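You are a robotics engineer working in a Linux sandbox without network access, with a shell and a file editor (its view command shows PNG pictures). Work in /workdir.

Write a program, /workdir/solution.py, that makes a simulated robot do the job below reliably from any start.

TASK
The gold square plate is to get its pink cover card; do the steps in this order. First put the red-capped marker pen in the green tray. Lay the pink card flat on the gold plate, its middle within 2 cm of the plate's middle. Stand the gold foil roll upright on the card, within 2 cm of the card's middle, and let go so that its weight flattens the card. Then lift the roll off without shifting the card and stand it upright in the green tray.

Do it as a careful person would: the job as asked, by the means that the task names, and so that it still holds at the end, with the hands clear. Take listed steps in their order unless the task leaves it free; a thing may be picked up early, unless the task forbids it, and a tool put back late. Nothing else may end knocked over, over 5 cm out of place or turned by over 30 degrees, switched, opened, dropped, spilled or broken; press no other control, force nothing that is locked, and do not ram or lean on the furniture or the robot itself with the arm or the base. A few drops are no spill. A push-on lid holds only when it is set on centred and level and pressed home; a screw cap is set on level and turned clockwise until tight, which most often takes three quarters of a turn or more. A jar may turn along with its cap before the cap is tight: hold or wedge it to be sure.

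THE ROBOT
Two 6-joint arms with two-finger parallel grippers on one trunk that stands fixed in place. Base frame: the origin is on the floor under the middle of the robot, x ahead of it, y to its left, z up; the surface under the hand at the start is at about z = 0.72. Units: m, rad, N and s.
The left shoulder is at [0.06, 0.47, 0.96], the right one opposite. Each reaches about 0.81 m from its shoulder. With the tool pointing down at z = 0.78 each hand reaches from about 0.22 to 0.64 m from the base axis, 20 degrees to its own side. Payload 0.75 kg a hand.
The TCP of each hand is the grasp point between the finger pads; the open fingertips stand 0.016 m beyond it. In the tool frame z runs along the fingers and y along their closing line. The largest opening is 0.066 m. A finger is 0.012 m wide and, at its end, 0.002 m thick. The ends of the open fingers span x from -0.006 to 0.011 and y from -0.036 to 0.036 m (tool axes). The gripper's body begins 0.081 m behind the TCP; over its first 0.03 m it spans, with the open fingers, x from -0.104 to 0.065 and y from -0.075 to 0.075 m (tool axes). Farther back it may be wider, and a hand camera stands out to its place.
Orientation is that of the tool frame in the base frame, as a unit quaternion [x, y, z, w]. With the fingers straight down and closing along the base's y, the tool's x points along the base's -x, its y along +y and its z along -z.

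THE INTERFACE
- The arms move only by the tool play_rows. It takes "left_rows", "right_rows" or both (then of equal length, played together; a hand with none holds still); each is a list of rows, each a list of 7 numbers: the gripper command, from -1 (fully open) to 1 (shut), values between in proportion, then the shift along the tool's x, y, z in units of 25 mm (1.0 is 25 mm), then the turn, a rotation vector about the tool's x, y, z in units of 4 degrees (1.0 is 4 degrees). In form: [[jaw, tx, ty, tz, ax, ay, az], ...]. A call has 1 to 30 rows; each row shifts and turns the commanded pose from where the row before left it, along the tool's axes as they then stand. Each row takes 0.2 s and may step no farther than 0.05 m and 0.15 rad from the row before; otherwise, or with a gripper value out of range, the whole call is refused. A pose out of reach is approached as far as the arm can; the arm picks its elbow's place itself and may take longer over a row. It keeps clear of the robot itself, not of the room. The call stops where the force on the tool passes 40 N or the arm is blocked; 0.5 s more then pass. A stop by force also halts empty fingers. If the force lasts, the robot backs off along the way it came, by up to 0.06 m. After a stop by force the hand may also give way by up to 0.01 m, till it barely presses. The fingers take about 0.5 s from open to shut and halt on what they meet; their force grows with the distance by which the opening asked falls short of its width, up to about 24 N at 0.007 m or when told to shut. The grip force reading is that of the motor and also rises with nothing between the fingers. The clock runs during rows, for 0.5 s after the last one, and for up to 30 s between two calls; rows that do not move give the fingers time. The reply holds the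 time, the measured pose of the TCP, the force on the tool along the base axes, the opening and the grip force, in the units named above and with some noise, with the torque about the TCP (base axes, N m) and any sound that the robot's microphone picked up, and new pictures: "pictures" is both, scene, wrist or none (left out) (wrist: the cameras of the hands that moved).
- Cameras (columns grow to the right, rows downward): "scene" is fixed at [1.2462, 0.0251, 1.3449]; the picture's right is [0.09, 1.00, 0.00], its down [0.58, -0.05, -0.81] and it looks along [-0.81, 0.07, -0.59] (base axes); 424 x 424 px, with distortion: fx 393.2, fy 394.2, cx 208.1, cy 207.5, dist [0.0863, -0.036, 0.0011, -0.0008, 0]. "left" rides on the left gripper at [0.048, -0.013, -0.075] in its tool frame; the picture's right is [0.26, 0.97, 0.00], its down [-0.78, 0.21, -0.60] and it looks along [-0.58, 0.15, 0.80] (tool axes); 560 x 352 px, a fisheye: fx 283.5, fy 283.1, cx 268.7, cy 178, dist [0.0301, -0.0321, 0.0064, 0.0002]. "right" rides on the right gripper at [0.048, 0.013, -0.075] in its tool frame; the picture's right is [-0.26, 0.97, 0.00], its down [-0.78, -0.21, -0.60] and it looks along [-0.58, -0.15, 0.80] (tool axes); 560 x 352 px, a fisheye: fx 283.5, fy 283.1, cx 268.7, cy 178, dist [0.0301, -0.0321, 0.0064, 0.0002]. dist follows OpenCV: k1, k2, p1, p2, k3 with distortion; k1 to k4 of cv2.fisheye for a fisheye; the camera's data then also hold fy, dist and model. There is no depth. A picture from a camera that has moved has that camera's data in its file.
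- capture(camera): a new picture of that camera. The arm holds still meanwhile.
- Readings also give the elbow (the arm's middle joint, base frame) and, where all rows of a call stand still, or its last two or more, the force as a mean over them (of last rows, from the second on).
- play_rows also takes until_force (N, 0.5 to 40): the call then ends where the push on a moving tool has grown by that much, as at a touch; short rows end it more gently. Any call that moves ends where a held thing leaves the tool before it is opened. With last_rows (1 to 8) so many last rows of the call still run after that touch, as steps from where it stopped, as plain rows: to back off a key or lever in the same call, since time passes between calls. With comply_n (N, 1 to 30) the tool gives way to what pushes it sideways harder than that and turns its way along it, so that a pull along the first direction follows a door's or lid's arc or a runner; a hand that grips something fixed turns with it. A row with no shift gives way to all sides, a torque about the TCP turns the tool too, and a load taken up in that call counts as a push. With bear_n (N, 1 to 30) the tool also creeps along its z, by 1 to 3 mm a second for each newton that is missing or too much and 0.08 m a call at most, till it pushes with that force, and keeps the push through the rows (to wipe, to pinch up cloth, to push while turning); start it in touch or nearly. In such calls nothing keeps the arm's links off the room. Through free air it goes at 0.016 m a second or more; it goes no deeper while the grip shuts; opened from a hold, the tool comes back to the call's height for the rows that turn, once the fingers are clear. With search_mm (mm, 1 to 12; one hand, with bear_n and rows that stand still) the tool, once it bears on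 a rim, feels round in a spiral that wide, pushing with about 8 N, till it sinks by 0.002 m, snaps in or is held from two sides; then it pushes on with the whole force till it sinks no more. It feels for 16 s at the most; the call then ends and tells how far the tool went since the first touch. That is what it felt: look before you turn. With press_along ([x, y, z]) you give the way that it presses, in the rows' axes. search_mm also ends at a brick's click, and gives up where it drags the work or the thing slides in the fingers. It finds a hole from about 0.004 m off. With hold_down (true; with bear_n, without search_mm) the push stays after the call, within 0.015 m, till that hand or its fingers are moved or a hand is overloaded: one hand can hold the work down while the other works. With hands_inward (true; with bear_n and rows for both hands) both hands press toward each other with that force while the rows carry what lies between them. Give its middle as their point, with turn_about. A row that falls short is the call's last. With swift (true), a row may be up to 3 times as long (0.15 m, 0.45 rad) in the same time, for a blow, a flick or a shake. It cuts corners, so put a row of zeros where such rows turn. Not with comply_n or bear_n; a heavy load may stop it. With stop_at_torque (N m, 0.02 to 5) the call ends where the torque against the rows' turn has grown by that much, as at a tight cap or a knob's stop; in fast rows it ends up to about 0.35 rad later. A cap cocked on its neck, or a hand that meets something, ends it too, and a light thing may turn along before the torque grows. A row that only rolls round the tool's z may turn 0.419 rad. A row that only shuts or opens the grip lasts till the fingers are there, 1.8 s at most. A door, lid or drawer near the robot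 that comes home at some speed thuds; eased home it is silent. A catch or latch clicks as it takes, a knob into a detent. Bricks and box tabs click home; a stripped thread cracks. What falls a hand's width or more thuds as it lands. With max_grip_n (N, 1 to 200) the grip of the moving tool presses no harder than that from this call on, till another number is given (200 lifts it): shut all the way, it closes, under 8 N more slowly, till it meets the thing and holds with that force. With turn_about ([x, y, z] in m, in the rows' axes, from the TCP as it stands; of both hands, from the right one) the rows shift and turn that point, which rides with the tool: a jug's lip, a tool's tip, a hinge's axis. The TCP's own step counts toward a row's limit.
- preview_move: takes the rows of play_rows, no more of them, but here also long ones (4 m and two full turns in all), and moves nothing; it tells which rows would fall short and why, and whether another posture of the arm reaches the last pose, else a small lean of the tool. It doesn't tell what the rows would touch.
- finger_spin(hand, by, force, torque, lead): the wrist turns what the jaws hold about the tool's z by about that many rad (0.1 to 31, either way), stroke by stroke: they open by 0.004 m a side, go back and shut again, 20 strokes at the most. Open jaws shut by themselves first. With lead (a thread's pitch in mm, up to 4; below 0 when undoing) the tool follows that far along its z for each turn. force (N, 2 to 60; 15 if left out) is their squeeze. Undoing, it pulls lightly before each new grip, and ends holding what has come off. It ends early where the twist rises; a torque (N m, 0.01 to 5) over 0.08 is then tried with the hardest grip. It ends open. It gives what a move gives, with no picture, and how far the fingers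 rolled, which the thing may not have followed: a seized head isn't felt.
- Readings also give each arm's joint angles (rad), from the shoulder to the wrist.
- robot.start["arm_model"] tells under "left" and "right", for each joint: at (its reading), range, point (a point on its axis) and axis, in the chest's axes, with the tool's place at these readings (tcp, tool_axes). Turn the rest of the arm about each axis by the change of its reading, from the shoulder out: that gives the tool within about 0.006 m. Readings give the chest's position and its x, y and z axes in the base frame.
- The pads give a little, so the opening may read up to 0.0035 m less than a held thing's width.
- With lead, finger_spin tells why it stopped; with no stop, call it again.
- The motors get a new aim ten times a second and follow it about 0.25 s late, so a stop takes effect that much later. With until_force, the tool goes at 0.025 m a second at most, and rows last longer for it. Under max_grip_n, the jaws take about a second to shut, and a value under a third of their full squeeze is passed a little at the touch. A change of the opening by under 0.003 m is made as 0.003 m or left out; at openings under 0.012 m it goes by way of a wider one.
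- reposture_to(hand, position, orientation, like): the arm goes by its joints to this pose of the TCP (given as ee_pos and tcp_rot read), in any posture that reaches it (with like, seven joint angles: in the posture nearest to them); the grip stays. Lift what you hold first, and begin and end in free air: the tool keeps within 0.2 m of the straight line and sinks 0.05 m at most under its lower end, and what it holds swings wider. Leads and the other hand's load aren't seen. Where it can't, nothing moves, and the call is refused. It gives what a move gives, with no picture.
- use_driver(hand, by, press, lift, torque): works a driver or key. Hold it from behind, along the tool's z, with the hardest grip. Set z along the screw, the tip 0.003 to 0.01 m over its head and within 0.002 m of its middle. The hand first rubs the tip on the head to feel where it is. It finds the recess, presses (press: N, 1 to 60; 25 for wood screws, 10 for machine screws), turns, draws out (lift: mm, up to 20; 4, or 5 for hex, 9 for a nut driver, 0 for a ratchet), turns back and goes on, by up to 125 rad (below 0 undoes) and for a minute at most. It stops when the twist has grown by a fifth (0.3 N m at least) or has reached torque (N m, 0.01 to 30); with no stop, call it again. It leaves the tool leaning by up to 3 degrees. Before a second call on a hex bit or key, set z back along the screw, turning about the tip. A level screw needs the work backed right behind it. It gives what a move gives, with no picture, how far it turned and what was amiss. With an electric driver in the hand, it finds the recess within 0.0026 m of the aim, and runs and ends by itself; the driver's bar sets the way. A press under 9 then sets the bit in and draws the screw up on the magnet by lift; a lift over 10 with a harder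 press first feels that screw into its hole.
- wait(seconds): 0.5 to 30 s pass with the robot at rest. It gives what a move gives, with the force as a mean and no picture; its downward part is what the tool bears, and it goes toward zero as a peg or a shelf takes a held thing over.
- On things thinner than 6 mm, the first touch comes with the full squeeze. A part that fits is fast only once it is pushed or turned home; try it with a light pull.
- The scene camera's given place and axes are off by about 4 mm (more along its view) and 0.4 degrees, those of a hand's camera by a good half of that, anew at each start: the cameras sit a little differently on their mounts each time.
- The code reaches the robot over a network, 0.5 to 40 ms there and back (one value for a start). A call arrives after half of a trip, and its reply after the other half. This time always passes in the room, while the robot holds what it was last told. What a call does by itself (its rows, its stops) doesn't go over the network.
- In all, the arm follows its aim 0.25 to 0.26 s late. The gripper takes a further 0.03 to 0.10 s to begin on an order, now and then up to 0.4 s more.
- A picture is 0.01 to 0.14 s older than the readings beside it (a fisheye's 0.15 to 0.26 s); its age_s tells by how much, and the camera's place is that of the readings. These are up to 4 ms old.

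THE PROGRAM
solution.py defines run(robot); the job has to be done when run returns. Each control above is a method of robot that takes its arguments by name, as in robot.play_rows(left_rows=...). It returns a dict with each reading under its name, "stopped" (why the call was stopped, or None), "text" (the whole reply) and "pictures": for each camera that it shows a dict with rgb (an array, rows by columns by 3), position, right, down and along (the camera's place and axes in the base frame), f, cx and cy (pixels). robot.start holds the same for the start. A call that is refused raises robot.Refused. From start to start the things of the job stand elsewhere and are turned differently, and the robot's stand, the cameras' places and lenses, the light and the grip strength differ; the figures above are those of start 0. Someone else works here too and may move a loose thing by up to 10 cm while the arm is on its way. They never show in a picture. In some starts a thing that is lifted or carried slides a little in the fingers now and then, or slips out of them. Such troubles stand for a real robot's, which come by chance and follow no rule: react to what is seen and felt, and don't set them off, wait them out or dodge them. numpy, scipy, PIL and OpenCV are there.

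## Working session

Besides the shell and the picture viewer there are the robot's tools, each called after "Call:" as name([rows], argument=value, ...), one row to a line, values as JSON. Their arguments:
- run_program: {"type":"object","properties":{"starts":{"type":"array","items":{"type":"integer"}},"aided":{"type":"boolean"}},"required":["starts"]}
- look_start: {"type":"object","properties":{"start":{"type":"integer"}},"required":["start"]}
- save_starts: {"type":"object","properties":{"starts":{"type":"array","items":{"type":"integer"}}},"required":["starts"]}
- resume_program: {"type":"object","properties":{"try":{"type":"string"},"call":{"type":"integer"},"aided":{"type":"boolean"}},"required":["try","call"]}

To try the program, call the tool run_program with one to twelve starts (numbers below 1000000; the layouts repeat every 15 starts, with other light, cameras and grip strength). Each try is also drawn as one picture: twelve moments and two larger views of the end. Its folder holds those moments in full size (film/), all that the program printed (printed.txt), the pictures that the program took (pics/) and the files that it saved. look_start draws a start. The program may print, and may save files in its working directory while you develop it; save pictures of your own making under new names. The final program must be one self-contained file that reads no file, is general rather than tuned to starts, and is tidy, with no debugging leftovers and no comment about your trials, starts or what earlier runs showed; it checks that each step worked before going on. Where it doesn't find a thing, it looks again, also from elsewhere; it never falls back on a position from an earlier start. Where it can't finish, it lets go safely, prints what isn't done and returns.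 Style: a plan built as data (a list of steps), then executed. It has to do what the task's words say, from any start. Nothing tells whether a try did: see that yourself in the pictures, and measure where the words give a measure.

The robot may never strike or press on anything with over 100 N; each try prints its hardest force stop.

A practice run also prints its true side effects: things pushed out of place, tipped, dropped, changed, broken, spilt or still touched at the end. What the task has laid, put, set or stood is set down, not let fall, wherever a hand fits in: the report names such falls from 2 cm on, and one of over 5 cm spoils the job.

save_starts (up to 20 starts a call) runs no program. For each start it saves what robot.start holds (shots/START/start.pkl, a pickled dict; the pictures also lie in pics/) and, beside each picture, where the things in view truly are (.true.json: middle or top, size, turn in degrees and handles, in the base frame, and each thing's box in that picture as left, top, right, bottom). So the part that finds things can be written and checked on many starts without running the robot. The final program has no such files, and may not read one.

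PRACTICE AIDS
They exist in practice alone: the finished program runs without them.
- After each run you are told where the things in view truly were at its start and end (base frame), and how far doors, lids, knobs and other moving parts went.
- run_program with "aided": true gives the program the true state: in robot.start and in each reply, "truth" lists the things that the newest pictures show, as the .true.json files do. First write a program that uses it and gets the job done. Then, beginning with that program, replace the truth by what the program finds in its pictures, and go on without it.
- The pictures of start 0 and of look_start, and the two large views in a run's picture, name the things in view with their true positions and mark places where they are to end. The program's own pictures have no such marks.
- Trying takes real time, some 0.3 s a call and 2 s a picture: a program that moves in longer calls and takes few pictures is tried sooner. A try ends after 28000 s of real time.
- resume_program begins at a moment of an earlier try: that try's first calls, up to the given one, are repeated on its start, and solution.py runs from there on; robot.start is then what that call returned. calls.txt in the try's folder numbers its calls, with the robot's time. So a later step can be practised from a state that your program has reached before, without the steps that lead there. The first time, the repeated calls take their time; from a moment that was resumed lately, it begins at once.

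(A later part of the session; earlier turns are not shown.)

Call:
run_program(starts=[1,0], aided=true)

```text
start 1: the program ran to its end; ended at 317 s after 231 calls; force stops 0; side effects: none; picture: runs/008_start1/film.png
truly, at the start (base frame, m): marker pen middle [0.362, 0.117, 0.729], turned -68.0 degrees; tray middle [0.471, -0.122, 0.737], turned -7.0 degrees; lot card middle [0.638, 0.27, 0.804], turned 158.0 degrees; blanking plate middle [0.488, 0.234, 0.724], turned -63.0 degrees; foil roll middle [0.638, 0.27, 0.761], turned 158.0 degrees; dusty plate middle [0.674, 0.15, 0.724], turned 180.0 degrees
truly, at the end (base frame, m): marker pen middle [0.457, -0.12, 0.733], turned 143.0 degrees; tray middle [0.471, -0.122, 0.737], turned -7.0 degrees; lot card middle [0.489, 0.225, 0.73], turned 130.0 degrees; blanking plate middle [0.488, 0.234, 0.724], turned -63.0 degrees; foil roll middle [0.495, -0.081, 0.765], turned 156.0 degrees
] loc [-0.7  0.1 -0.4]
  210 284.3 travel 0.0s left to [ 310.  470. 1000.] dip 90 err [-0.8  0.6  0.6] [-0.1 -0.3  0. ] q [0.03, -0.34, 2.12, 0.05, 1.33, -0.03] w 66.0
  211 288.3 travel 0.0s right to [ 166. -244. 1000.] dip 90 err [0.  0.5 0.4] [-0.4 -1.2 -0.1] q [1.11, -0.37, 2.16, 0.01, 1.31, 0.01] w 65.8
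  213 288.3 look 0.9s tray[-7,8,1] card[-4,13,0] roll![-2,1,9] plate[7,-6,1] pen[-3,4,0] | right off [-7.3  1.7  8.4] [-2.9 -0.7  2.7] loc [-3.2 -1.6  2.2]
  214 293.1 travel 0.0s right to [ 310. -470. 1000.] dip 90 err [0.9 2.2 0.2] [ 1.1  0.  -0. ] q [-0.04, -0.31, 2.12, 0.06, 1.3, -0.0] w 65.8
  215 295.6 travel 0.0s left to [ 265.  613. 1000.] dip 90 err [-0.2  1.  -0.7] [-0.1  0.1  0.2] q [-0.58, -0.35, 2.13, 0.04, 1.33, -0.03] w 66.0
  217 295.6 look 0.7s tray[-3,6,1] card[-3,10,0] roll![-2,1,9] plate[2,5,1] pen[-6,4,0] | left off [-8.8 13.6  1.8] [0.9 2.2 3.1] loc [ 0.3 -0.2  0.5]
  218 299.1 travel 0.0s left to [ 310.  470. 1000.] dip 90 err [ 0.6  0.3 -0.5] [-0.4  0.2 -0.1] q [0.03, -0.33, 2.12, 0.04, 1.33, -0.04] w 66.0
  219 301.6 travel 0.0s right to [ 265. -613. 1000.] dip 90 err [ 1.2  0.6 -2. ] [ 1.1 -0.1  0. ] q [-0.62, -0.3, 2.12, 0.05, 1.3, 0.02] w 65.8
  221 301.6 look 0.9s tray[-3,6,1] card[-5,12,0] roll![-2,1,9] plate[1,7,1] pen[-6,4,0] | right off [-11.2   4.3   5.8] [-0.3  2.4  2.5] loc [-0.1 -0.   0.1]
  222 305.1 travel 0.0s right to [ 310. -470. 1000.] dip 90 err [-1.1 -0.5 -3.2] [ 0.1  0.6 -0.3] q [-0.04, -0.32, 2.14, 0.03, 1.3, 0.0] w 65.8
not found: roll
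  223 305.1 look 0.4s tray[-4,6,1] card[-5,12,0] roll![-2,1,9] plate[1,7,1] pen[-6,4,0]
  224 308.0 travel 0.0s left to [ 265.  327. 1000.] dip 90 err [-0.2  0.7  0.1] [ 0.1 -0.3  0.2] q [0.63, -0.32, 2.11, 0.04, 1.33, -0.04] w 66.0
  226 308.0 look 0.9s tray[-4,7,1] card[-3,10,0] roll![-2,1,9] plate[-3,10,1] pen[-6,4,0] | left off [-0.8 16.8  0.1] [2.7 0.1 3.3] loc [ 0.3  0.5 -0.9]
  227 311.4 travel 0.0s left to [ 310.  470. 1000.] dip 90 err [-0.3 -0.   0.6] [0.1 0.  0.1] q [0.04, -0.34, 2.12, 0.04, 1.33, -0.03] w 66.0
  228 313.9 travel 0.0s right to [ 265. -327. 1000.] dip 90 err [-0.2 -1.4  2. ] [-0.4 -0.7 -0.3] q [0.57, -0.35, 2.15, 0.02, 1.31, 0.0] w 65.8
  230 313.9 look 0.3s tray[-1,8,1] card[-5,12,0] roll[-9,4,9] plate[-3,11,1] pen[-4,5,0] | right off [-8.7 -0.5  9.6] [-2.4  0.9  2.3] loc [-1.7 -1.9  2. ]
  231 316.8 travel 0.0s right to [ 310. -470. 1000.] dip 90 err [0.2 2.1 2.3] [ 0.4 -0.6  0.5] q [-0.02, -0.33, 2.14, 0.04, 1.28, 0.01] w 65.8
The job is done.

start 0: the program ran to its end; ended at 223 s after 167 calls; force stops 0; side effects: none; picture: runs/008_start0/film.png
truly, at the start (base frame, m): marker pen middle [0.412, 0.123, 0.729], turned -124.0 degrees; tray middle [0.675, -0.142, 0.737], turned 137.0 degrees; lot card middle [0.684, 0.324, 0.804], turned -85.0 degrees; blanking plate middle [0.612, 0.085, 0.724], turned 34.0 degrees; foil roll middle [0.684, 0.324, 0.761], turned -85.0 degrees; dusty plate middle [0.75, 0.15, 0.724], turned 180.0 degrees
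truly, at the end (base frame, m): marker pen middle [0.649, -0.115, 0.733], turned -163.0 degrees; tray middle [0.675, -0.142, 0.737], turned 137.0 degrees; lot card middle [0.605, 0.085, 0.73], turned -82.0 degrees; blanking plate middle [0.612, 0.085, 0.724], turned 34.0 degrees; foil roll middle [0.622, 0.083, 0.773], turned -78.0 degrees
.3] loc [-0.4  2.2  1.6]
  138 185.9 move left to [500.  70. 784.] err [ 0.6 -0.1  0.4] [-0.1 -0.1 -0.2] w 66.0/0.0 play [ 6. -1. 29. 16.]
  140 185.9 look 0.3s tray[20,-10,1] card[29,-5,0] roll[2,6,1] plate[8,2,1] pen[7,6,0] | left off [ 5.8 10.8  9.5] [-2.6  0.9  4.1] loc [-2.7  2.9  2.7]
  141 187.8 jaw 0 -> 55.5/23.7
  142 189.4 move left to [499.  70. 810.] err [ -5.    3.5 -20.5] [1.  1.4 0. ] w 55.5/24.5 play [11. -1. 40. 16.]
  144 189.4 look 0.2s tray[7,4,1] card[21,8,0] roll![1,7,-5] plate[5,5,1] pen[7,4,0] | left off [ 5.3 10.7  6.4] [-2.   1.4  4.2] loc [-2.9  2.9 -0.1] | slid [ 0.8  0.6 -0.3] [-0.1 -1.8 -0.1] tilt 2
  145 196.2 travel 0.0s left to [631.  92. 822.] dip 53 err [-1.5  0.2 -3.3] [0.3 0.3 0.1] q [0.57, 1.02, 0.85, 0.18, 0.67, -0.39] w 55.5
  147 196.2 look 0.2s tray[6,7,1] card[21,8,0] roll![7,6,-1] plate[5,5,1] pen[6,4,0] | left off [ 7.  11.4  5.8] [-2.6  1.2  3.6] loc [0.6 0.6 0.9] | slid [-1.4  0.9 -0.3] [ 1.   4.2 -1.2] tilt 2
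  151 200.6 move left to [627.  94. 811.] err [-1.   0.4 -2. ] [0.3 0.5 0.2] w 55.5/23.7 play [24.  3. 65. 17.]
  152 201.6   sink 805 err [-0.3 -0.1  4.9]
  153 202.5   sink 802 err [-0.4 -0.6  6.8]
  154 203.5   sink 799 err [ 0.4 -1.   6.8]
  155 204.4   sink 796 err [-0.2 -0.4  6.8]
  156 205.4   sink 793 err [-0.5  0.1  6.8]
  157 206.3   sink 790 err [-0.1 -0.9  7. ]
  158 207.3   sink 787 err [ 0.7 -2.2 10. ]
  160 212.0 move left to [597. 124. 843.] err [ 2.2 -1.9 10.3] [-0.3 -1.1 -0.3] w 66.0/0.2 play [19. -1. 55. 15.]
  162 212.0 look 0.3s tray[1,1,1] card[27,7,0] roll[6,8,0] plate[5,5,1] pen[7,3,0] | left off [ 6.9 14.9  7.1] [-2.4  1.1  4.1] loc [-0.3  1.5  2.3]
  163 218.9 travel 0.0s left to [ 310.  470. 1000.] dip 90 err [-2.4 -0.9  8. ] [-0.7 -2.2 -0.3] q [0.03, -0.37, 2.13, -0.02, 1.36, -0.04] w 66.0
  164 218.9 look 0.1s tray[6,6,1] card[27,7,0] roll[7,5,0] plate[5,5,1] pen[7,4,0]
Next: lay the card on the plate
no way to take the card to its place
  165 218.9 look 0.1s tray[6,6,1] card[27,7,0] roll[7,5,0] plate[5,5,1] pen[7,4,0]
Next: lay the card on the plate
no way to take the card to its place
  166 218.9 look 0.1s tray[6,6,1] card[27,7,0] roll[7,5,0] plate[5,5,1] pen[7,4,0]
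Next: lay the card on the plate
no way to take the card to its place
  167 218.9 look 0.1s tray[6,6,1] card[27,7,0] roll[7,5,0] plate[5,5,1] pen[7,4,0]
Next: lay the card on the plate
no way to take the card to its place
Not done: lay the card on the plate; stand the roll on the card; stand the roll in the tray
```

```bash
cd /workdir && cut -c1-250 runs/008_start0/printed.txt | grep -v "310. *-\?470" | head -120
```

```text
    3   8.1 look 0.5s tray[6,6,1] card[4,4,0] roll[4,4,1] plate[6,5,1] pen[10,3,0]
Next: put the marker pen in the tray
    5  16.4 travel 0.0s right to [386.  72. 808.] dip 58 err [0.  2.7 6.1] [-0.3 -0.7  0.4] q [1.04, 0.83, 1.21, -0.08, 0.54, 0.11] w 66.0
    7  16.4 look 0.2s tray[6,4,1] card[5,3,0] roll[3,5,0] plate[7,6,1] pen[8,3,0] | right off [11.2 -1.1 -5.8] [-2.3 -0.4  1.8] loc [ 0.9  0.3 -0.3]
    8  17.8 move right to [384.  71. 808.] err [ 0.5  0.6 -6.8] [-0.6  0.5 -0.2] w 39.9/0.2 play [ -3. -18.  31.  -5.]
   10  17.8 look 0.2s tray[7,3,1] card[4,5,0] roll[4,4,0] plate[6,7,1] pen[8,3,0] | right off [11.5 -1.1 -5.8] [-2.3 -0.4  1.7] loc [ 0.9  0.2 -0.3]
   12  20.4 move right to [394.  87. 779.] err [-1.5  1.6  1.5] [ 0.3 -0.   0.2] w 39.9/0.1 play [-10. -16.  27.  -1.]
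   14  20.4 look 0.2s tray[7,4,1] card[4,4,0] roll[4,4,0] plate[7,7,1] pen[8,3,0] | right off [11.5 -2.2 -6.3] [-2.4 -0.4  1.7] loc [ 0.8 -0.1 -0.3]
   16  23.6 move right to [408. 107. 741.] err [1.1 1.2 1.2] [ 0.2 -0.2  0.2] w 39.9/0.0 play [ -9. -18.  28.  -5.]
   18  23.6 look 0.2s tray[6,6,1] card[0,30,0] roll[7,0,0] plate[6,5,1] pen[10,3,0] | right off [12.5 -2.9 -7.1] [-2.2  0.2  1. ] loc [ 1.2 -0.4 -0.6]
   19  25.4 jaw 0 -> 18.3/22.9
   20  27.0 move right to [412. 108. 767.] err [-1.1 -3.  -8.7] [-0.9  0.4 -0.2] w 18.3/22.9 play [ -5. -18.  37.  -5.]
   22  27.0 look 0.2s tray[5,3,1] card[4,4,0] roll[6,3,1] plate[7,7,1] pen![9,3,0] | right off [11.5 -2.4 -6.2] [-2.3 -0.3  1.4] loc [ 0.6 -0.1 -0. ] | slid [ 3.1 -0.5  0.7] [-0.5  0.3 -0.4] tilt 1
   23  32.2 travel 0.0s right to [ 634. -116.  772.] dip 58 err [-2.8  2.2  1.5] [0.2 0.3 0.5] q [0.65, 1.06, 0.88, -0.42, 0.73, 0.87] w 18.0
   25  32.2 look 0.2s tray[6,6,1] card[4,4,0] roll[4,4,1] plate[5,5,1] pen![8,4,-2] | right off [ 8.5  1.3 -1.6] [-2.1  0.2  0.8] loc [-0.9  1.9  2. ] | slid [-0.1  0.2  3.7] [-2.  -2.4 -3.4] tilt 4
   26  34.8 travel 0.0s right to [ 633. -117.  774.] dip 60 err [-3.   1.9 -5.8] [ 0.6  0.7 -0.3] q [0.61, 1.05, 0.91, -0.24, 0.69, 0.56] w 17.7
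   28  34.8 look 0.2s tray[6,6,1] card[4,4,0] roll[4,4,1] plate[5,5,1] pen![7,4,-1] | right off [ 8.3  1.1 -2.7] [-2.1  0.3  1. ] loc [-0.6  1.3  1.4] | slid [1.  0.5 1.9] [-2.2 -3.5 -3.9] tilt 4
   29  36.3 move right to [ 635. -117.  764.] err [-0.3  1.2  0.2] [ 0.2  0.1 -0.1] w 17.7/22.2 play [ -8. -13.  40.   1.]
   30  37.3   sink 758 err [ 0.8 -0.2 -0.3]
   31  38.2   sink 755 err [ 0.5  0.2 -0.2]
   32  39.2   sink 752 err [ 1.2 -1.1  0.4]
   33  40.1   sink 749 err [ 0.6 -0.5  0.7]
   34  41.2   sink 746 err [ 2.2 -1.1  2.6]
   35  43.3 jaw 40 -> 39.9/0.0
   36  46.4 move right to [ 606. -125.  804.] err [ 0.7 -5.6 -0.2] [-0.4  0.1 -0.1] w 39.9/0.1 play [-10.  -3.  35.   5.]
   38  46.4 look 0.2s tray[5,6,1] card[4,4,0] roll[4,4,1] plate[5,5,1] pen[10,4,0] | right off [ 7.2  1.9 -1. ] [-2.1 -0.2  1.1] loc [-1.5  1.8  2.5]
   41  53.6 look 0.1s tray[6,6,1] card[4,4,0] roll[4,4,1] plate[6,5,1] pen[7,4,0]
Next: lay the card on the plate
   46  72.8 travel 0.0s left to [631. 459. 838.] dip 11 err [ -5.7  -3.1 -13. ] [ 0.3  2.4 -1. ] q [-0.33, 1.03, 1.26, -1.68, -1.37, 2.48] w 66.0
   48  72.8 look 0.3s tray[6,6,1] card[4,7,0] roll[3,-1,1] plate[6,5,1] pen[7,4,0] | left off [-0.9 15.5 13. ] [-3.1 -0.6  2. ] loc [-0.2  0.2  0.4]
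   49  74.3 move left to [631. 462. 838.] err [-2.7 -0.2 -7.4] [ 0.1  1.  -0.4] w 66.0/0.1 play [10. -4. 28.  7.]
   51  74.3 look 0.3s tray[6,6,1] card[5,2,0] roll[3,5,1] plate[6,5,1] pen[7,4,0] | left off [ 3.7 15.6  8.9] [-3.   0.4  2.3] loc [ 0.2  0.4 -0.4]
   55  78.9 move left to [645. 425. 831.] err [ 0.1  0.5 -0.7] [-0.3  0.2  0.1] w 66.0/0.0 play [21. -3. 52.  7.]
   57  78.9 look 0.3s tray[6,6,1] card[4,3,0] roll[3,5,1] plate[6,5,1] pen[7,4,0] | left off [ 4.7 16.2  8.1] [-2.8  0.6  2.3] loc [ 0.2  0.4 -0.6]
   60  82.9 move left to [664. 386. 823.] err [-1.5 -1.2 -0.1] [ 0.1  0.2 -0.3] w 66.0/0.0 play [ 7.  1. 45.  8.]
   62  82.9 look 0.3s tray[6,6,1] card[3,4,0] roll[3,5,1] plate[6,5,1] pen[7,4,0] | left off [ 6.6 15.2  8.5] [-2.9  0.9  2.2] loc [ 0.7 -0.1 -0.2]
   63  84.2 move left to [663. 387. 823.] err [ 0.7 -0.3  0.9] [ 0.1 -0.5 -0.2] w 66.0/0.0 play [ 7. -4. 47.  6.]
   64  86.2 jaw 0 -> 1.5/24.1
   65  87.8 move left to [663. 388. 849.] err [-0.6  1.1 -2.7] [-0.   0.5  0.1] w 1.5/24.1 play [ 9. -3. 49.  6.]
   67  87.8 look 0.2s tray[6,6,1] card![5,4,1] roll[4,4,1] plate[6,5,1] pen[7,4,0] | left off [ 5.7 15.2 10.7] [-2.9  0.9  2.1] loc [ 0.4 -0.1  0.9] | slid [-2.4  0.1  2.5] [-0.2 -0.9 -0.5] tilt 11
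   68  92.2 travel 0.0s left to [590. 139. 808.] dip 24 err [-0.7  1.2 -1. ] [-0.  -0.1 -0. ] q [0.39, 0.89, 1.49, -1.29, -0.68, 2.18] w 1.5
   70  92.2 look 0.2s tray[-3,-3,1] card![4,6,-1] roll[6,4,1] plate[4,8,1] pen[8,4,0] | left off [10.  16.1  5.5] [-2.4  1.7  3.1] loc [ 0.5  1.2 -0.4] | slid [ 0.6 -0.6  2.1] [ 0.3  0.3 -0.7] tilt 26
   71  93.7 move left to [590. 143. 798.] err [-0.4 -0.6 -0.4] [0.1 0.4 0. ] w 1.5/24.1 play [ 8.  0. 49.  8.]
   72  94.7   sink 792 err [-0.4  1.8 -1.6]
   73  95.6   sink 789 err [0.1 1.  0.1]
   74  96.6   sink 786 err [-0.4  0.8 -1.7]
   75  97.5   sink 783 err [0.1 0.4 0. ]
   77 102.2 move left to [561. 201. 783.] err [3.3 0.9 3.3] [ 0.  -0.6  0.3] w 66.0/0.1 play [ 7. -2. 46.  7.]
   79 102.2 look 0.3s tray[-1,6,1] card[5,6,0] roll[3,7,1] plate[5,7,1] pen[10,5,0] | left off [10.7 13.1  4.5] [-2.3  1.8  3.5] loc [ 0.6 -0.8 -1.1]
   84 117.6 look 0.1s tray[6,6,1] card[5,6,0] roll[6,4,1] plate[5,7,1] pen[7,4,0]
Next: stand the roll on the card
   85 123.0 travel 0.0s left to [650. 321. 854.] dip 60 err [-4.1 -0.6 -7. ] [ 0.2  1.1 -0.1] q [0.36, 0.73, 1.26, -0.41, 0.74, 0.71] w 66.0
   87 123.0 look 0.3s tray[6,6,1] card[5,6,0] roll[5,5,1] plate[6,6,1] pen[7,4,0] | left off [2.3 8.4 3.6] [-3.1  0.   3.4] loc [ 0.2 -1.1  2.1]
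   89 123.0 look 0.2s tray[6,6,1] card[5,6,0] roll[5,5,1] plate[6,5,1] pen[7,4,0] | left off [2.5 7.9 3.8] [-3.1  0.   3.3] loc [ 0.3 -1.4  2.2]
   90 125.4 move left to [666. 325. 823.] err [-1.8  0.2 -2.3] [-0.1  0.4  0.2] w 66.0/0.1 play [ 6.  3. 36. 17.]
   92 125.4 look 0.3s tray[6,6,1] card[5,6,0] roll[5,4,1] plate[6,5,1] pen[7,4,0] | left off [2.8 8.2 3.8] [-3.   0.1  3.4] loc [ 0.4 -1.4  2. ]
   93 127.7 move left to [688. 328. 784.] err [-0.   0.6 -0.8] [-0.3 -0.1  0. ] w 66.0/0.1 play [ 5.  5. 35. 21.]
   95 127.7 look 0.2s tray[6,6,1] card[5,6,0] roll[5,5,1] plate[6,5,1] pen[7,4,0] | left off [3.  8.5 2.5] [-3.1  0.   3.4] loc [ 0.3 -1.4  0.7]
   97 129.8 move left to [688. 328. 784.] err [ 1.1 -0.8  0.7] [-0.3 -0.2  0.2] w 66.0/0.0 play [ 6. -2. 36. 11.]
   98 131.4 jaw 0 -> 54.9/24.3
   99 132.9 move left to [689. 328. 809.] err [ -4.5   1.2 -17.5] [ 0.5  1.5 -0.1] w 54.9/23.8 play [11. -1. 48. 13.]
  101 132.9 look 0.2s tray[6,6,1] card[5,6,0] roll![3,4,-1] plate[6,5,1] pen[7,4,0] | left off [3.  8.2 2.2] [-3.   0.   3.3] loc [ 0.4 -1.3  0.6] | slid [-0.1  0.5 -1.1] [-0.4 -1.7  0.2] tilt 1
  102 136.9 travel 0.0s left to [617.  89. 820.] dip 62 err [-0.6  1.7 -4.1] [0.4 0.1 0.1] q [0.63, 1.04, 0.77, -0.1, 0.85, 0.1] w 54.9
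  104 136.9 look 0.3s tray[5,6,1] card[5,6,0] roll![7,5,-6] plate[6,5,1] pen[6,4,0] | left off [ 6.5  8.9 -0.2] [-3.   1.3  3.3] loc [ 0.4  0.6 -2.4] | slid [-0.3  0.7  1.9] [ -1.3 -11.6   0.4] tilt 2
the roll cannot be set down there as it is held
the roll cannot be set down there as it is held
  105 140.3 travel 0.0s left to [473.  12. 811.] dip 71 err [-0.2  0.6 -0.4] [ 0.1  0.1 -0.1] q [0.88, 0.9, 1.0, -0.11, 0.94, 0.26] w 54.9
  107 140.3 look 0.2s tray[4,3,1] card[6,8,0] roll![6,6,-1] plate[5,6,1] pen[7,4,0] | left off [6.4 7.3 1.3] [-2.6  1.5  4. ] loc [ 0.4  1.1 -0.6] | slid [-0.1  0.5 -1.7] [-0.4 -1.3  0.2] tilt 11
  108 142.5 travel 0.0s left to [501. -16. 809.] dip 61 err [-1.2  0.7 -0.8] [-0.1 -0.   0.1] q [0.9, 0.97, 0.94, -0.22, 0.76, 0.33] w 54.9
  110 142.5 look 0.2s tray[6,6,1] card[6,7,0] roll![5,6,-2] plate[5,6,1] pen[7,4,0] | left off [6.6 8.6 0.8] [-2.8  1.7  3.5] loc [-0.1  0.9 -0.9] | slid [ 0.   0.4 -1.4] [-0.5 -1.4  0.3] tilt 1
  111 144.0 move left to [501. -16. 799.] err [ 0.4 -1.5  0.8] [-0.1  0.2 -0. ] w 54.9/24.4 play [12.  2. 48. 20.]
  112 145.0   sink 793 err [-0.3  1.4 -1.4]
  113 145.9   sink 790 err [ 1.  -0.  -0.5]
  114 146.9   sink 787 err [-0.4  0.9 -0.7]
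  115 147.8   sink 784 err [-1.9  1.  -1.3]
  116 148.8   sink 781 err [-0.2 -1.2  2.1]
  118 153.5 move left to [477.   1. 839.] err [ 0.6 -0.1 -0.7] [-0.1 -0.1  0.1] w 66.0/0.1 play [13.  2. 50. 20.]
  120 153.5 look 0.3s tray[4,5,1] card[6,10,0] roll[5,7,0] plate[4,9,1] pen[10,4,0] | left off [ 4.5 10.5  2.4] [-2.7  2.1  3.9] loc [-1.2  2.2  0.5]
  122 159.8 look 0.1s tray[6,6,1] card[5,6,0] roll[6,6,1] plate[4,9,1] pen[7,4,0]
Next: stand the roll on the card
  123 165.8 travel 0.0s left to [475.  16. 854.] dip 60 err [-0.8 -0.8 -0.8] [-0.1  0.  -0. ] q [0.85, 0.74, 1.24, -0.0, 0.65, -0.11] w 66.0
  125 165.8 look 0.3s tray[7,6,1] card[5,8,0] roll[2,8,0] plate[3,8,1] pen[8,3,0] | left off [ 5.4 10.5  4.5] [-2.6  2.4  3.9] loc [-0.8  2.   1.4]
  126 167.2 move left to [475.  16. 854.] err [-1.7  1.4 -3.6] [ 0.3  0.3 -0.2] w 66.0/0.1 play [ 9.  3. 39. 21.]
the roll is no longer where it was
  128 172.9 look 0.1s tray[6,6,1] card[5,6,0] roll[7,6,1] plate[3,8,1] pen[7,4,0]
Next: stand the roll on the card
  130 181.1 travel 0.0s left to [512. 118. 847.] dip 52 err [ 0.7  2.5 -1.5] [ 0.4 -0.1  0.2] q [0.48, 0.8, 1.21, 0.69, 1.06, -1.66] w 66.0
  132 181.1 look 0.3s tray[6,5,1] card[6,5,0] roll[4,6,0] plate[5,6,1] pen[7,4,0] | left off [7.9 8.5 8.1] [-1.3  2.1  3.8] loc [0.2 1.1 1.6]
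  134 181.1 look 0.3s tray[6,5,1] card[6,5,0] roll[4,6,0] plate[6,6,1] pen[7,4,0] | left off [7.9 8.8 8.4] [-1.3  2.1  3.8] loc [0.2 1.3 1.8]
  135 183.6 move left to [505.  97. 820.] err [-0.6 -0.2 -0.1] [ 0.2  0.2 -0.1] w 66.0/0.1 play [ 4.  1. 28. 21.]
  137 183.6 look 0.3s tray[3,4,1] card[6,6,0] roll[4,6,1] plate[6,6,1] pen[7,4,0] | left off [ 8.  10.   8.1] [-1.2  2.   4.3] loc [-0.4  2.2  1.6]
  138 185.9 move left to [500.  70. 784.] err [ 0.6 -0.1  0.4] [-0.1 -0.1 -0.2] w 66.0/0.0 play [ 6. -1. 29. 16.]
  140 185.9 look 0.3s tray[20,-10,1] card[29,-5,0] roll[2,6,1] plate[8,2,1] pen[7,6,0] | left off [ 5.8 10.8  9.5] [-2.6  0.9  4.1] loc [-2.7  2.9  2.7]
  141 187.8 jaw 0 -> 55.5/23.7
  142 189.4 move left to [499.  70. 810.] err [ -5.    3.5 -20.5] [1.  1.4 0. ] w 55.5/24.5 play [11. -1. 40. 16.]
  144 189.4 look 0.2s tray[7,4,1] card[21,8,0] roll![1,7,-5] plate[5,5,1] pen[7,4,0] | left off [ 5.3 10.7  6.4] [-2.   1.4  4.2] loc [-2.9  2.9 -0.1] | slid [ 0.8  0.6 -0.3] [-0.1 -1.8 -0.1] tilt 2
  145 196.2 travel 0.0s left to [631.  92. 822.] dip 53 err [-1.5  0.2 -3.3] [0.3 0.3 0.1] q [0.57, 1.02, 0.85, 0.18, 0.67, -0.39] w 55.5
  147 196.2 look 0.2s tray[6,7,1] card[21,8,0] roll![7,6,-1] plate[5,5,1] pen[6,4,0] | left off [ 7.  11.4  5.8] [-2.6  1.2  3.6] loc [0.6 0.6 0.9] | slid [-1.4  0.9 -0.3] [ 1.   4.2 -1.2] tilt 2
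  151 200.6 move left to [627.  94. 811.] err [-1.   0.4 -2. ] [0.3 0.5 0.2] w 55.5/23.7 play [24.  3. 65. 17.]
  152 201.6   sink 805 err [-0.3 -0.1  4.9]
  153 202.5   sink 802 err [-0.4 -0.6  6.8]
  154 203.5   sink 799 err [ 0.4 -1.   6.8]
  155 204.4   sink 796 err [-0.2 -0.4  6.8]
  156 205.4   sink 793 err [-0.5  0.1  6.8]
  157 206.3   sink 790 err [-0.1 -0.9  7. ]
  158 207.3   sink 787 err [ 0.7 -2.2 10. ]
  160 212.0 move left to [597. 124. 843.] err [ 2.2 -1.9 10.3] [-0.3 -1.1 -0.3] w 66.0/0.2 play [19. -1. 55. 15.]
  162 212.0 look 0.3s tray[1,1,1] card[27,7,0] roll[6,8,0] plate[5,5,1] pen[7,3,0] | left off [ 6.9 14.9  7.1] [-2.4  1.1  4.1] loc [-0.3  1.5  2.3]
  164 218.9 look 0.1s tray[6,6,1] card[27,7,0] roll[7,5,0] plate[5,5,1] pen[7,4,0]
Next: lay the card on the plate
no way to take the card to its place
  165 218.9 look 0.1s tray[6,6,1] card[27,7,0] roll[7,5,0] plate[5,5,1] pen[7,4,0]
Next: lay the card on the plate
no way to take the card to its place
  166 218.9 look 0.1s tray[6,6,1] card[27,7,0] roll[7,5,0] plate[5,5,1] pen[7,4,0]
Next: lay the card on the plate
no way to take the card to its place
  167 218.9 look 0.1s tray[6,6,1] card[27,7,0] roll[7,5,0] plate[5,5,1] pen[7,4,0]
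Next: lay the card on the plate
no way to take the card to its place
```

```bash
cd /workdir && cut -c1-250 runs/008_start1/printed.txt | grep -v "1000.\]" | head -105
```

```text
    3   7.8 look 0.5s tray[-3,6,1] card[-3,14,0] roll[-2,12,1] plate[-5,12,1] pen[-5,10,0]
Next: put the marker pen in the tray
    5  16.3 travel 0.0s right to [362.  73. 815.] dip 65 err [-1.9  4.3  7.3] [ 0.5 -0.1 -0. ] q [1.0, 0.87, 1.06, 0.3, 0.85, -1.14] w 66.0
    7  16.3 look 0.3s tray[-3,6,1] card[-3,15,0] roll[-3,11,0] plate[-5,10,1] pen[-4,11,0] | right off [-6.3  8.9 -4.6] [-1.9 -1.4  2.8] loc [-0.2  0.9 -0.3]
    9  18.7 move right to [363.  73. 815.] err [ 0.6  0.7 -2.1] [-0.  -0.1 -0.1] w 39.8/0.1 play [ -2. -15.  35.  -2.]
   11  18.7 look 0.2s tray[-3,6,1] card[-3,15,0] roll[-2,11,0] plate[-4,10,1] pen[-3,11,0] | right off [-7.4 10.4 -4.8] [-2.2 -1.3  3. ] loc [-0.3  1.  -0.4]
   11  18.7 jaw 40 -> 39.8/0.1
   12  19.8 move right to [362.  73. 815.] err [-0.7 -0.3  0. ] [-0.2  0.4 -0.1] w 39.8/0.0 play [ -2. -17.  36.  -3.]
the pen is no longer where it was
   15  27.7 look 0.1s tray[-3,6,1] card[-3,14,0] roll[-2,12,1] plate[-5,12,1] pen[-4,11,0]
Next: put the marker pen in the tray
   16  33.1 travel 0.0s left to [390. 140. 803.] dip 58 err [4.1 0.7 1.8] [ 0.4 -0.7 -0.1] q [0.86, 1.0, 0.91, -0.19, 1.76, -0.32] w 66.0
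   18  33.1 look 0.3s tray[-3,7,1] card[-2,14,0] roll[-4,12,0] plate[-5,11,1] pen[-4,10,0] | left off [-0.9 12.7  3. ] [ 3.2 -2.8  2.7] loc [-0.2  0.8  0.1]
   19  34.7 move left to [391. 140. 803.] err [ 2.7 -0.1  0.7] [ 0.2 -0.7 -0. ] w 40.0/0.2 play [  1. -12.  24.  -8.]
   21  34.7 look 0.2s tray[-3,6,1] card[-3,14,0] roll[-3,12,0] plate[-5,12,1] pen[-4,10,0] | left off [-1.4 13.2  3.1] [ 3.6 -2.7  2.7] loc [-0.2  0.8  0.4]
   24  38.2 move left to [384. 157. 774.] err [-0.7  0.  -0.6] [-0.1  0.1 -0.2] w 40.0/0.1 play [ 10. -23.  42. -13.]
   26  38.2 look 0.2s tray[-3,6,1] card[-3,14,0] roll[-2,11,0] plate[-4,11,1] pen[-3,10,0] | left off [-0.6 14.2  0.4] [ 3.5 -2.6  2.3] loc [ 0.2  1.  -0.9]
   27  40.3 move left to [375. 179. 736.] err [-0.2  1.3 -0.3] [ 0.  -0.1 -0.1] w 40.0/0.0 play [ 10. -16.  42. -10.]
   29  40.3 look 0.2s tray[-3,6,1] card[-3,14,0] roll[-3,12,0] plate[-4,11,1] pen[-3,11,0] | left off [ 0.4 14.5  1.1] [ 3.4 -2.8  2. ] loc [ 0.6  1.  -0.4]
   30  42.3 jaw 0 -> 19.0/29.5
   31  43.8 move left to [376. 180. 761.] err [0.4 0.  1.8] [-0.3 -0.1  0.2] w 19.0/29.5 play [  8. -13.  37.  -8.]
   33  43.8 look 0.2s tray[-3,6,1] card[-3,14,0] roll[-2,12,1] plate[-4,12,1] pen![-3,11,0] | left off [ 0.2 14.4  0.5] [ 3.4 -2.7  2.1] loc [ 0.4  0.8 -0.8] | slid [0.1 0.7 1.3] [ 0.8  6.6 -2.9] tilt 18
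   35  53.9 travel 0.0s left to [428. -80. 769.] dip 62 err [ 0.2 -3.1  6.3] [-0.7 -0.5 -0.5] q [1.0, 1.08, 0.82, -0.07, 0.72, -2.54] w 19.0
   37  53.9 look 0.2s tray[-4,6,1] card[-3,14,0] roll[-2,12,1] plate[-5,12,1] pen![-6,5,0] | left off [-3.7  9.3 -5.3] [1.  0.4 2.4] loc [-0.1 -1.1 -0.5] | slid [-1.9  1.   2.8] [ 0.4 -2.8 -1.2] tilt 33
   38  56.0 travel 0.0s left to [428. -95. 767.] dip 55 err [ 1.8  2.6 -2.4] [ 0.5 -0.1  0.2] q [1.05, 1.1, 0.85, -0.33, 0.64, -2.6] w 19.0
   40  56.0 look 0.2s tray[-3,5,1] card[-3,14,0] roll[-2,12,1] plate[-5,12,1] pen![-5,4,1] | left off [-3.1  7.6 -3.6] [0.5 0.2 2.3] loc [-0.  -1.7 -0.1] | slid [-1.2  0.6  1.8] [ 0.6 -2.3 -1. ] tilt 20
   42  58.1 move left to [429. -96. 756.] err [-0.5 -0.5 -0.2] [ 0.1 -0.1 -0.2] w 19.0/28.6 play [  5. -12.  37.  -7.]
   43  59.1   sink 750 err [-0.2 -0.9  1.2]
   44  60.0   sink 747 err [ 0.2 -0.1  1.5]
   45  60.9   sink 744 err [ 0.3  0.1 -0.8]
   46  61.9   sink 741 err [ 0.7 -1.   1.8]
   47  63.4 jaw 40 -> 40.0/0.1
   48  66.3 move left to [402. -73. 795.] err [-0.4  0.2 -3.2] [-0.2  0.1  0.2] w 40.0/0.2 play [ 6. -9. 40. -6.]
   50  66.3 look 0.2s tray[-5,5,1] card[-3,14,0] roll[-2,12,1] plate[-5,12,1] pen[-6,4,0] | left off [-3.1  7.5 -4.8] [0.7 0.1 2. ] loc [-0.1 -1.4 -1.1]
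   54  78.1 look 0.1s tray[-4,6,1] card[-3,14,0] roll[-2,12,1] plate[-5,12,1] pen[-6,4,0]
Next: lay the card on the plate
   58  92.0 travel 0.0s left to [506. 340. 823.] dip 6 err [-1.3  0.6 -3.9] [-0.6  0.6  0.4] q [0.22, 0.74, 2.33, -0.1, -1.41, 1.52] w 66.0
   60  92.0 look 0.3s tray[-3,6,1] card[-1,12,0] roll[-3,12,0] plate[-4,11,1] pen[-6,4,0] | left off [-4.3  0.3 -7.4] [-2.8  2.5 -1.9] loc [ 0.3  2.1 -0.6]
   61  93.5 move left to [507. 336. 823.] err [-1.6  3.4 -2.5] [-0.1  0.5  0.5] w 66.0/0.1 play [ 4. -1. 41.  2.]
   63  93.5 look 0.3s tray[-3,6,1] card[-1,13,0] roll[-3,12,0] plate[-5,11,1] pen[-6,4,0] | left off [-4.3  1.  -6.6] [-2.8  2.4 -1.9] loc [ 0.4  2.4 -0.1]
   65  96.3 move left to [540. 325. 819.] err [-0.7 -1.   1.1] [-0.1  0.1 -0.4] w 66.0/0.1 play [ 6.  2. 39.  8.]
   67  96.3 look 0.3s tray[-3,6,1] card[0,13,0] roll[-2,12,0] plate[-4,11,1] pen[-6,4,0] | left off [ -5.2   1.1 -10.3] [-2.6  3.  -1.9] loc [-0.3  2.5 -2.9]
   70 100.1 move left to [583. 308. 815.] err [ 0.6 -0.1  1.2] [-0.1 -0.3 -0. ] w 66.0/0.1 play [ 9. -0. 42.  6.]
   72 100.1 look 0.3s tray[-3,6,1] card[-3,13,0] roll[-4,13,0] plate[-5,12,1] pen[-6,4,0] | left off [-3.4  1.2 -7.9] [-2.5  2.8 -2. ] loc [ 0.8  2.4 -0.6]
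   74 102.0 move left to [580. 308. 815.] err [-0.6 -1.3  0.3] [ 0.  -0.1 -0. ] w 66.0/0.0 play [ 9. -3. 42.  4.]
   75 103.5 jaw 0 -> 1.3/32.9
   76 105.0 move left to [579. 308. 839.] err [ 0.1  0.3 -0.3] [0.2 0.  0.1] w 1.3/32.4 play [ 9. -3. 42.  4.]
   78 105.0 look 0.2s tray[-3,6,1] card![-1,12,0] roll[-2,12,0] plate[-5,12,1] pen[-6,4,0] | left off [-3.8  1.1 -5.9] [-2.4  2.6 -1.9] loc [0.5 2.  1. ] | slid [ 0.1 -1.5  2.8] [ 0.6 -0.6  0.2] tilt 5
   79 108.9 travel 0.0s left to [451. 286. 805.] dip 27 err [0.1 0.8 0.7] [-0.1 -0.  -0. ] q [0.2, 0.55, 2.35, -0.7, -0.95, 1.69] w 1.3
   81 108.9 look 0.2s tray[-3,6,1] card![-5,12,0] roll[-1,11,1] plate[-4,10,1] pen[-6,4,0] | left off [-6.2  5.2 -5.4] [-0.9  3.3 -0.5] loc [0.4 0.9 1.3] | slid [ 0.7 -0.4 -0.4] [-0.7 -0.4  0.1] tilt 26
   82 110.4 move left to [456. 280. 800.] err [-0.6  0.3  1.2] [-0.1 -0.2  0.3] w 1.3/33.3 play [ 7. -1. 39.  9.]
   83 111.3   sink 794 err [-1.  -0.5  0.2]
   84 112.2   sink 791 err [-0.7 -1.   1. ]
   85 113.1   sink 788 err [-1.6 -1.   0.5]
   86 114.0   sink 785 err [-0.9 -1.3 -0.6]
   88 119.3 move left to [415. 328. 786.] err [ 2.3 -1.1  2.5] [-0.1 -0.4 -0.1] w 66.0/0.0 play [ 5. -4. 34.  7.]
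   90 119.3 look 0.3s tray[-3,6,1] card[-3,12,0] roll[-1,11,1] plate[-4,10,1] pen[-6,4,0] | left off [-7.2  5.8 -6.5] [-1.   3.4 -0.5] loc [-0.3  1.3 -0.2]
   94 133.4 look 0.1s tray[-4,6,1] card[-5,13,0] roll[-1,11,1] plate[-4,10,1] pen[-6,4,0]
Next: stand the roll on the card
   95 139.9 travel 0.0s left to [623. 319. 854.] dip 60 err [-0.1  0.8 -5.3] [-0.1  0.5 -0.1] q [0.12, 0.78, 1.15, 0.58, 1.01, -1.41] w 66.0
   97 139.9 look 0.3s tray[-3,6,1] card[-5,11,0] roll[-3,12,0] plate[-4,12,1] pen[-6,4,0] | left off [-5.9 10.7 -0.5] [1.3 2.2 1.3] loc [0.8 0.8 4.2]
   99 139.9 look 0.3s tray[-3,6,1] card[-5,11,0] roll[-3,12,0] plate[-4,13,1] pen[-6,4,0] | left off [-5.9 10.8  0. ] [1.4 2.2 1.3] loc [0.8 0.8 4.6]
  100 142.3 move left to [627. 304. 823.] err [1.  0.6 0.7] [-0.2 -0.4  0.3] w 66.0/0.1 play [ 6. -2. 27. 13.]
  102 142.3 look 0.3s tray[-3,6,1] card[-4,11,0] roll[-2,11,1] plate[-4,13,1] pen[-6,4,0] | left off [-6.6 10.6 -0.7] [1.3 2.3 1.2] loc [0.5 0.9 3.8]
  103 144.6 move left to [635. 282. 784.] err [-0.5 -0.3 -1.5] [-0.1  0.1  0.1] w 66.0/0.0 play [ 7. -0. 27. 16.]
  105 144.6 look 0.3s tray[-3,6,1] card[-5,10,0] roll[-3,12,1] plate[-4,12,1] pen[-6,4,0] | left off [-6.6 11.  -0.9] [1.4 2.2 1. ] loc [0.7 1.2 3.6]
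  106 146.4 jaw 0 -> 53.7/33.2
  107 147.9 move left to [636. 282. 809.] err [ -5.2   2.5 -19.5] [0.9 2.  0.1] w 53.7/32.8 play [13. -2. 38. 12.]
  109 147.9 look 0.3s tray[-3,6,1] card[-4,11,0] roll![-3,13,0] plate[-4,12,1] pen[-6,4,0] | left off [-6.8 11.2 -2.5] [1.7 2.  1.1] loc [0.4 0.8 2.1] | slid [ 0.6  0.  -0.7] [ 0. -0.  0.] tilt 2
  110 151.5 travel 0.0s left to [486. 236. 818.] dip 60 err [-2.4  1.3 -7. ] [ 0.5  0.8 -0.2] q [0.3, 0.7, 1.48, 0.64, 1.07, -1.98] w 53.7
  112 151.5 look 0.2s tray[-6,7,1] card[-4,11,0] roll![-4,11,-2] plate[-4,12,1] pen[-6,4,0] | left off [-6.5 12.  -1.7] [2.2 2.1 0.9] loc [0.4 0.2 1.4] | slid [ 0.5 -0.2  0. ] [ 0.9 -3.7 -0.4] tilt 1
  114 153.8 move left to [486. 235. 809.] err [-0.8 -0.1 -0.5] [ 0.1  0.1 -0.1] w 53.7/32.6 play [19. -0. 52. 13.]
  115 154.7   sink 803 err [ 1.  -0.3  3.9]
  116 155.6   sink 800 err [ 0.8 -1.1  3.9]
  117 156.5   sink 797 err [ 1.  -1.5  4.6]
  118 157.4   sink 794 err [-0.6 -1.1  2.6]
  119 158.3   sink 791 err [ 1.4 -1.2  3.9]
  120 159.2   sink 788 err [ 1.7 -1.6  5.4]
  122 163.7 move left to [497. 261. 852.] err [ 0.5 -2.9  4. ] [-0.2 -0.7 -0.2] w 65.8/0.1 play [16.  0. 46. 14.]
  124 163.7 look 0.3s tray[-5,6,1] card[-2,12,0] roll[-5,11,0] plate[-4,12,1] pen[-6,4,0] | left off [-5.9 13.7  1. ] [2.4 2.1 1.7] loc [0.4 1.2 3.9]
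  127 171.9 look 0.1s tray[-4,6,1] card[-2,12,0] roll[-5,12,0] plate[-4,12,1] pen[-6,4,0]
Next: stand the roll in the tray
  129 180.8 travel 0.0s left to [509. 293. 852.] dip 45 err [ 0.7 -0.2  2.8] [-0.  -0.4 -0.2] q [0.1, 0.73, 1.38, 0.82, 1.34, -2.19] w 65.8
  131 180.8 look 0.4s tray[-5,6,1] card[-2,12,0] roll[-4,12,0] plate[-4,12,1] pen[-6,4,0] | left off [-7.5 12.9  0.1] [2.5 3.3 0.8] loc [0.6 1.2 3.4]
  133 180.8 look 0.3s tray[-5,6,1] card[-2,12,0] roll[-4,12,0] plate[-4,12,1] pen[-6,4,0] | left off [-7.7 13.2  0.1] [2.4 3.2 0.8] loc [0.5 1.4 3.4]
  135 183.9 move left to [501. 270. 827.] err [-0.6  0.4 -1. ] [0.3 0.3 0.1] w 65.8/0.2 play [ 7.  0. 33. 12.]
  137 183.9 look 0.4s tray[-6,6,1] card[-2,12,0] roll[-4,12,0] plate[-4,12,1] pen[-6,4,0] | left off [-8.1 12.3  1.2] [2.1 2.9 0.6] loc [0.3 0.8 4.1]
  138 186.2 move left to [490. 240. 795.] err [ 0.4 -0.   1.2] [ 0.  -0.1 -0.1] w 65.8/0.0 play [ 5. -1. 32. 12.]
  140 186.2 look 0.4s tray[-3,6,1] card[-2,12,0] roll[-5,12,0] plate[-4,12,1] pen[-6,4,0] | left off [-8.8 13.3  0.1] [2.2 2.7 0.3] loc [-0.1  2.   2.9]
  141 188.1 jaw 0 -> 54.0/32.5
  142 189.6 move left to [489. 241. 820.] err [ -3.2   1.1 -12.3] [0.4 1.1 0.1] w 54.0/33.0 play [11.  2. 43. 13.]
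  144 189.6 look 0.2s tray[-3,6,1] card[-2,12,0] roll![-5,13,-1] plate[-4,12,1] pen[-6,4,0] | left off [-8.7 13.1 -0.6] [2.3 2.7 0.2] loc [-0.1  1.5  2.3] | slid [ 0.3  0.  -0.9] [ 0.3 -1.2 -0.3] tilt 1
  146 197.6 travel 0.0s left to [490. -78. 812.] dip 47 err [-1.2  0.1 -2.5] [0.3 0.3 0.1] q [0.83, 1.09, 0.8, 0.56, 0.6, -0.82] w 54.0
  148 197.6 look 0.2s tray[-4,7,1] card[-5,12,0] roll![-2,6,-2] plate[-4,12,1] pen[-6,4,0] | left off [-6.5  9.9 -7. ] [1.3 1.4 1.1] loc [ 0.2 -0.4 -2. ] | slid [-2.3  0.   1.2] [ 0.3  0.5 -0.3] tilt 2
  149 199.2 travel 0.0s left to [505. -75. 812.] dip 45 err [-3.2  0.8 -2.7] [ 0.4  0.8 -0.1] q [0.8, 1.1, 0.78, 0.61, 0.61, -0.88] w 54.0
  151 199.2 look 0.2s tray[-2,8,1] card[-5,12,0] roll![-1,6,0] plate[-4,12,1] pen[-6,4,0] | left off [-6.3  9.4 -6.8] [1.2 1.7 1. ] loc [ 0.6 -0.7 -1.7] | slid [-4.  -0.1  0.2] [ 0.9 -3.7 -0.8] tilt 1
  155 202.9 move left to [489. -73. 801.] err [-0.5 -1.1  0.4] [-0.4  0.3  0.1] w 54.0/32.5 play [23. -1. 67. 13.]
  156 203.8   sink 795 err [0.3 0.1 2.6]
  157 204.8   sink 792 err [0.1 0.5 4.2]
  158 205.7   sink 789 err [ 0.7 -0.1  4.5]
  159 206.7   sink 786 err [ 2.  -1.3  8.4]
  161 211.1 move left to [476. -33. 840.] err [ 0.3 -2.   9.6] [-0.6 -0.9 -0.3] w 66.0/0.0 play [17.  0. 55. 14.]
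  163 211.1 look 0.8s tray[-4,5,1] card[-5,12,0] roll![-2,1,9] plate[-4,12,1] pen[-6,6,0] | left off [-6.9  6.7 -5.1] [1.  1.9 1. ] loc [-0.1 -2.3 -0.7]
  165 218.2 look 0.4s tray[-3,6,1] card[-5,12,0] roll![-2,1,9] plate[-4,12,1] pen[-6,4,0]
  168 221.2 look 0.8s tray[-4,7,1] card[-4,10,0] roll![-2,1,9] plate[-3,10,1] pen[-6,4,0] | left off [-1.2 16.   0.8] [2.6 0.2 3.3] loc [-0.   0.9 -0.7]
```

```bash
cd /workdir && python3 dev/ov.py 008_start0 18 101 104 140 162 164; cp pics/ov.png pics/ov_a.png; L=1 python3 dev/ov.py 008_start1 151 163 165 168
```

```text
18 tray:1.00/0.97 card:1.00/0.52 roll:0.50/0.92 plate:1.00/1.00 pen:0.52/0.97 | card:1.00/0.00 roll:1.00/0.96 pen:1.00/0.90
101 tray:1.00/0.91 card:1.00/0.98 roll:0.61/1.00 plate:0.17/0.84 pen:0.99/0.93 | roll:0.81/0.98
104 tray:1.00/0.91 card:0.79/0.94 roll:0.72/0.79 plate:0.40/0.42 pen:0.99/0.91 | tray:0.34/0.96 card:0.31/0.96 roll:0.84/0.82 plate:0.53/0.42 pen:0.63/0.86
140 tray:1.00/0.44 card:0.84/-0.06 roll:0.30/0.99 plate:0.19/0.85 pen:0.97/0.83 | tray:0.23/0.95 card:0.44/-0.49 roll:0.82/0.84 plate:0.22/0.59 pen:0.05/-0.28
162 tray:1.00/0.75 card:0.53/0.34 roll:1.00/0.92 plate:0.72/0.44 pen:0.99/0.89 | tray:0.76/0.79 card:0.04/0.48 roll:0.66/0.90 plate:0.21/-0.17 pen:0.84/0.63
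164 tray:1.00/0.91 card:0.53/0.33 roll:1.00/0.94 plate:0.71/0.45 pen:1.00/0.92
151 tray:0.89/0.76 card:1.00/1.00 roll:0.65/0.36 plate:0.11/0.86 pen:0.95/0.94 | tray:0.56/0.74 roll:0.85/0.70 pen:0.24/0.00
163 tray:0.91/0.84 card:1.00/1.00 roll:0.99/0.51 plate:0.11/0.89 pen:0.93/0.90 | tray:0.53/0.84 roll:0.74/0.62 pen:0.19/0.11
165 tray:0.92/0.81 card:1.00/1.00 roll:0.99/0.52 plate:0.11/0.89 pen:0.95/0.95
168 tray:0.91/0.79 card:1.00/1.00 roll:0.99/0.52 plate:0.10/0.86 pen:0.94/0.96 | tray:0.13/0.98 card:1.00/0.99 plate:0.11/0.81
```

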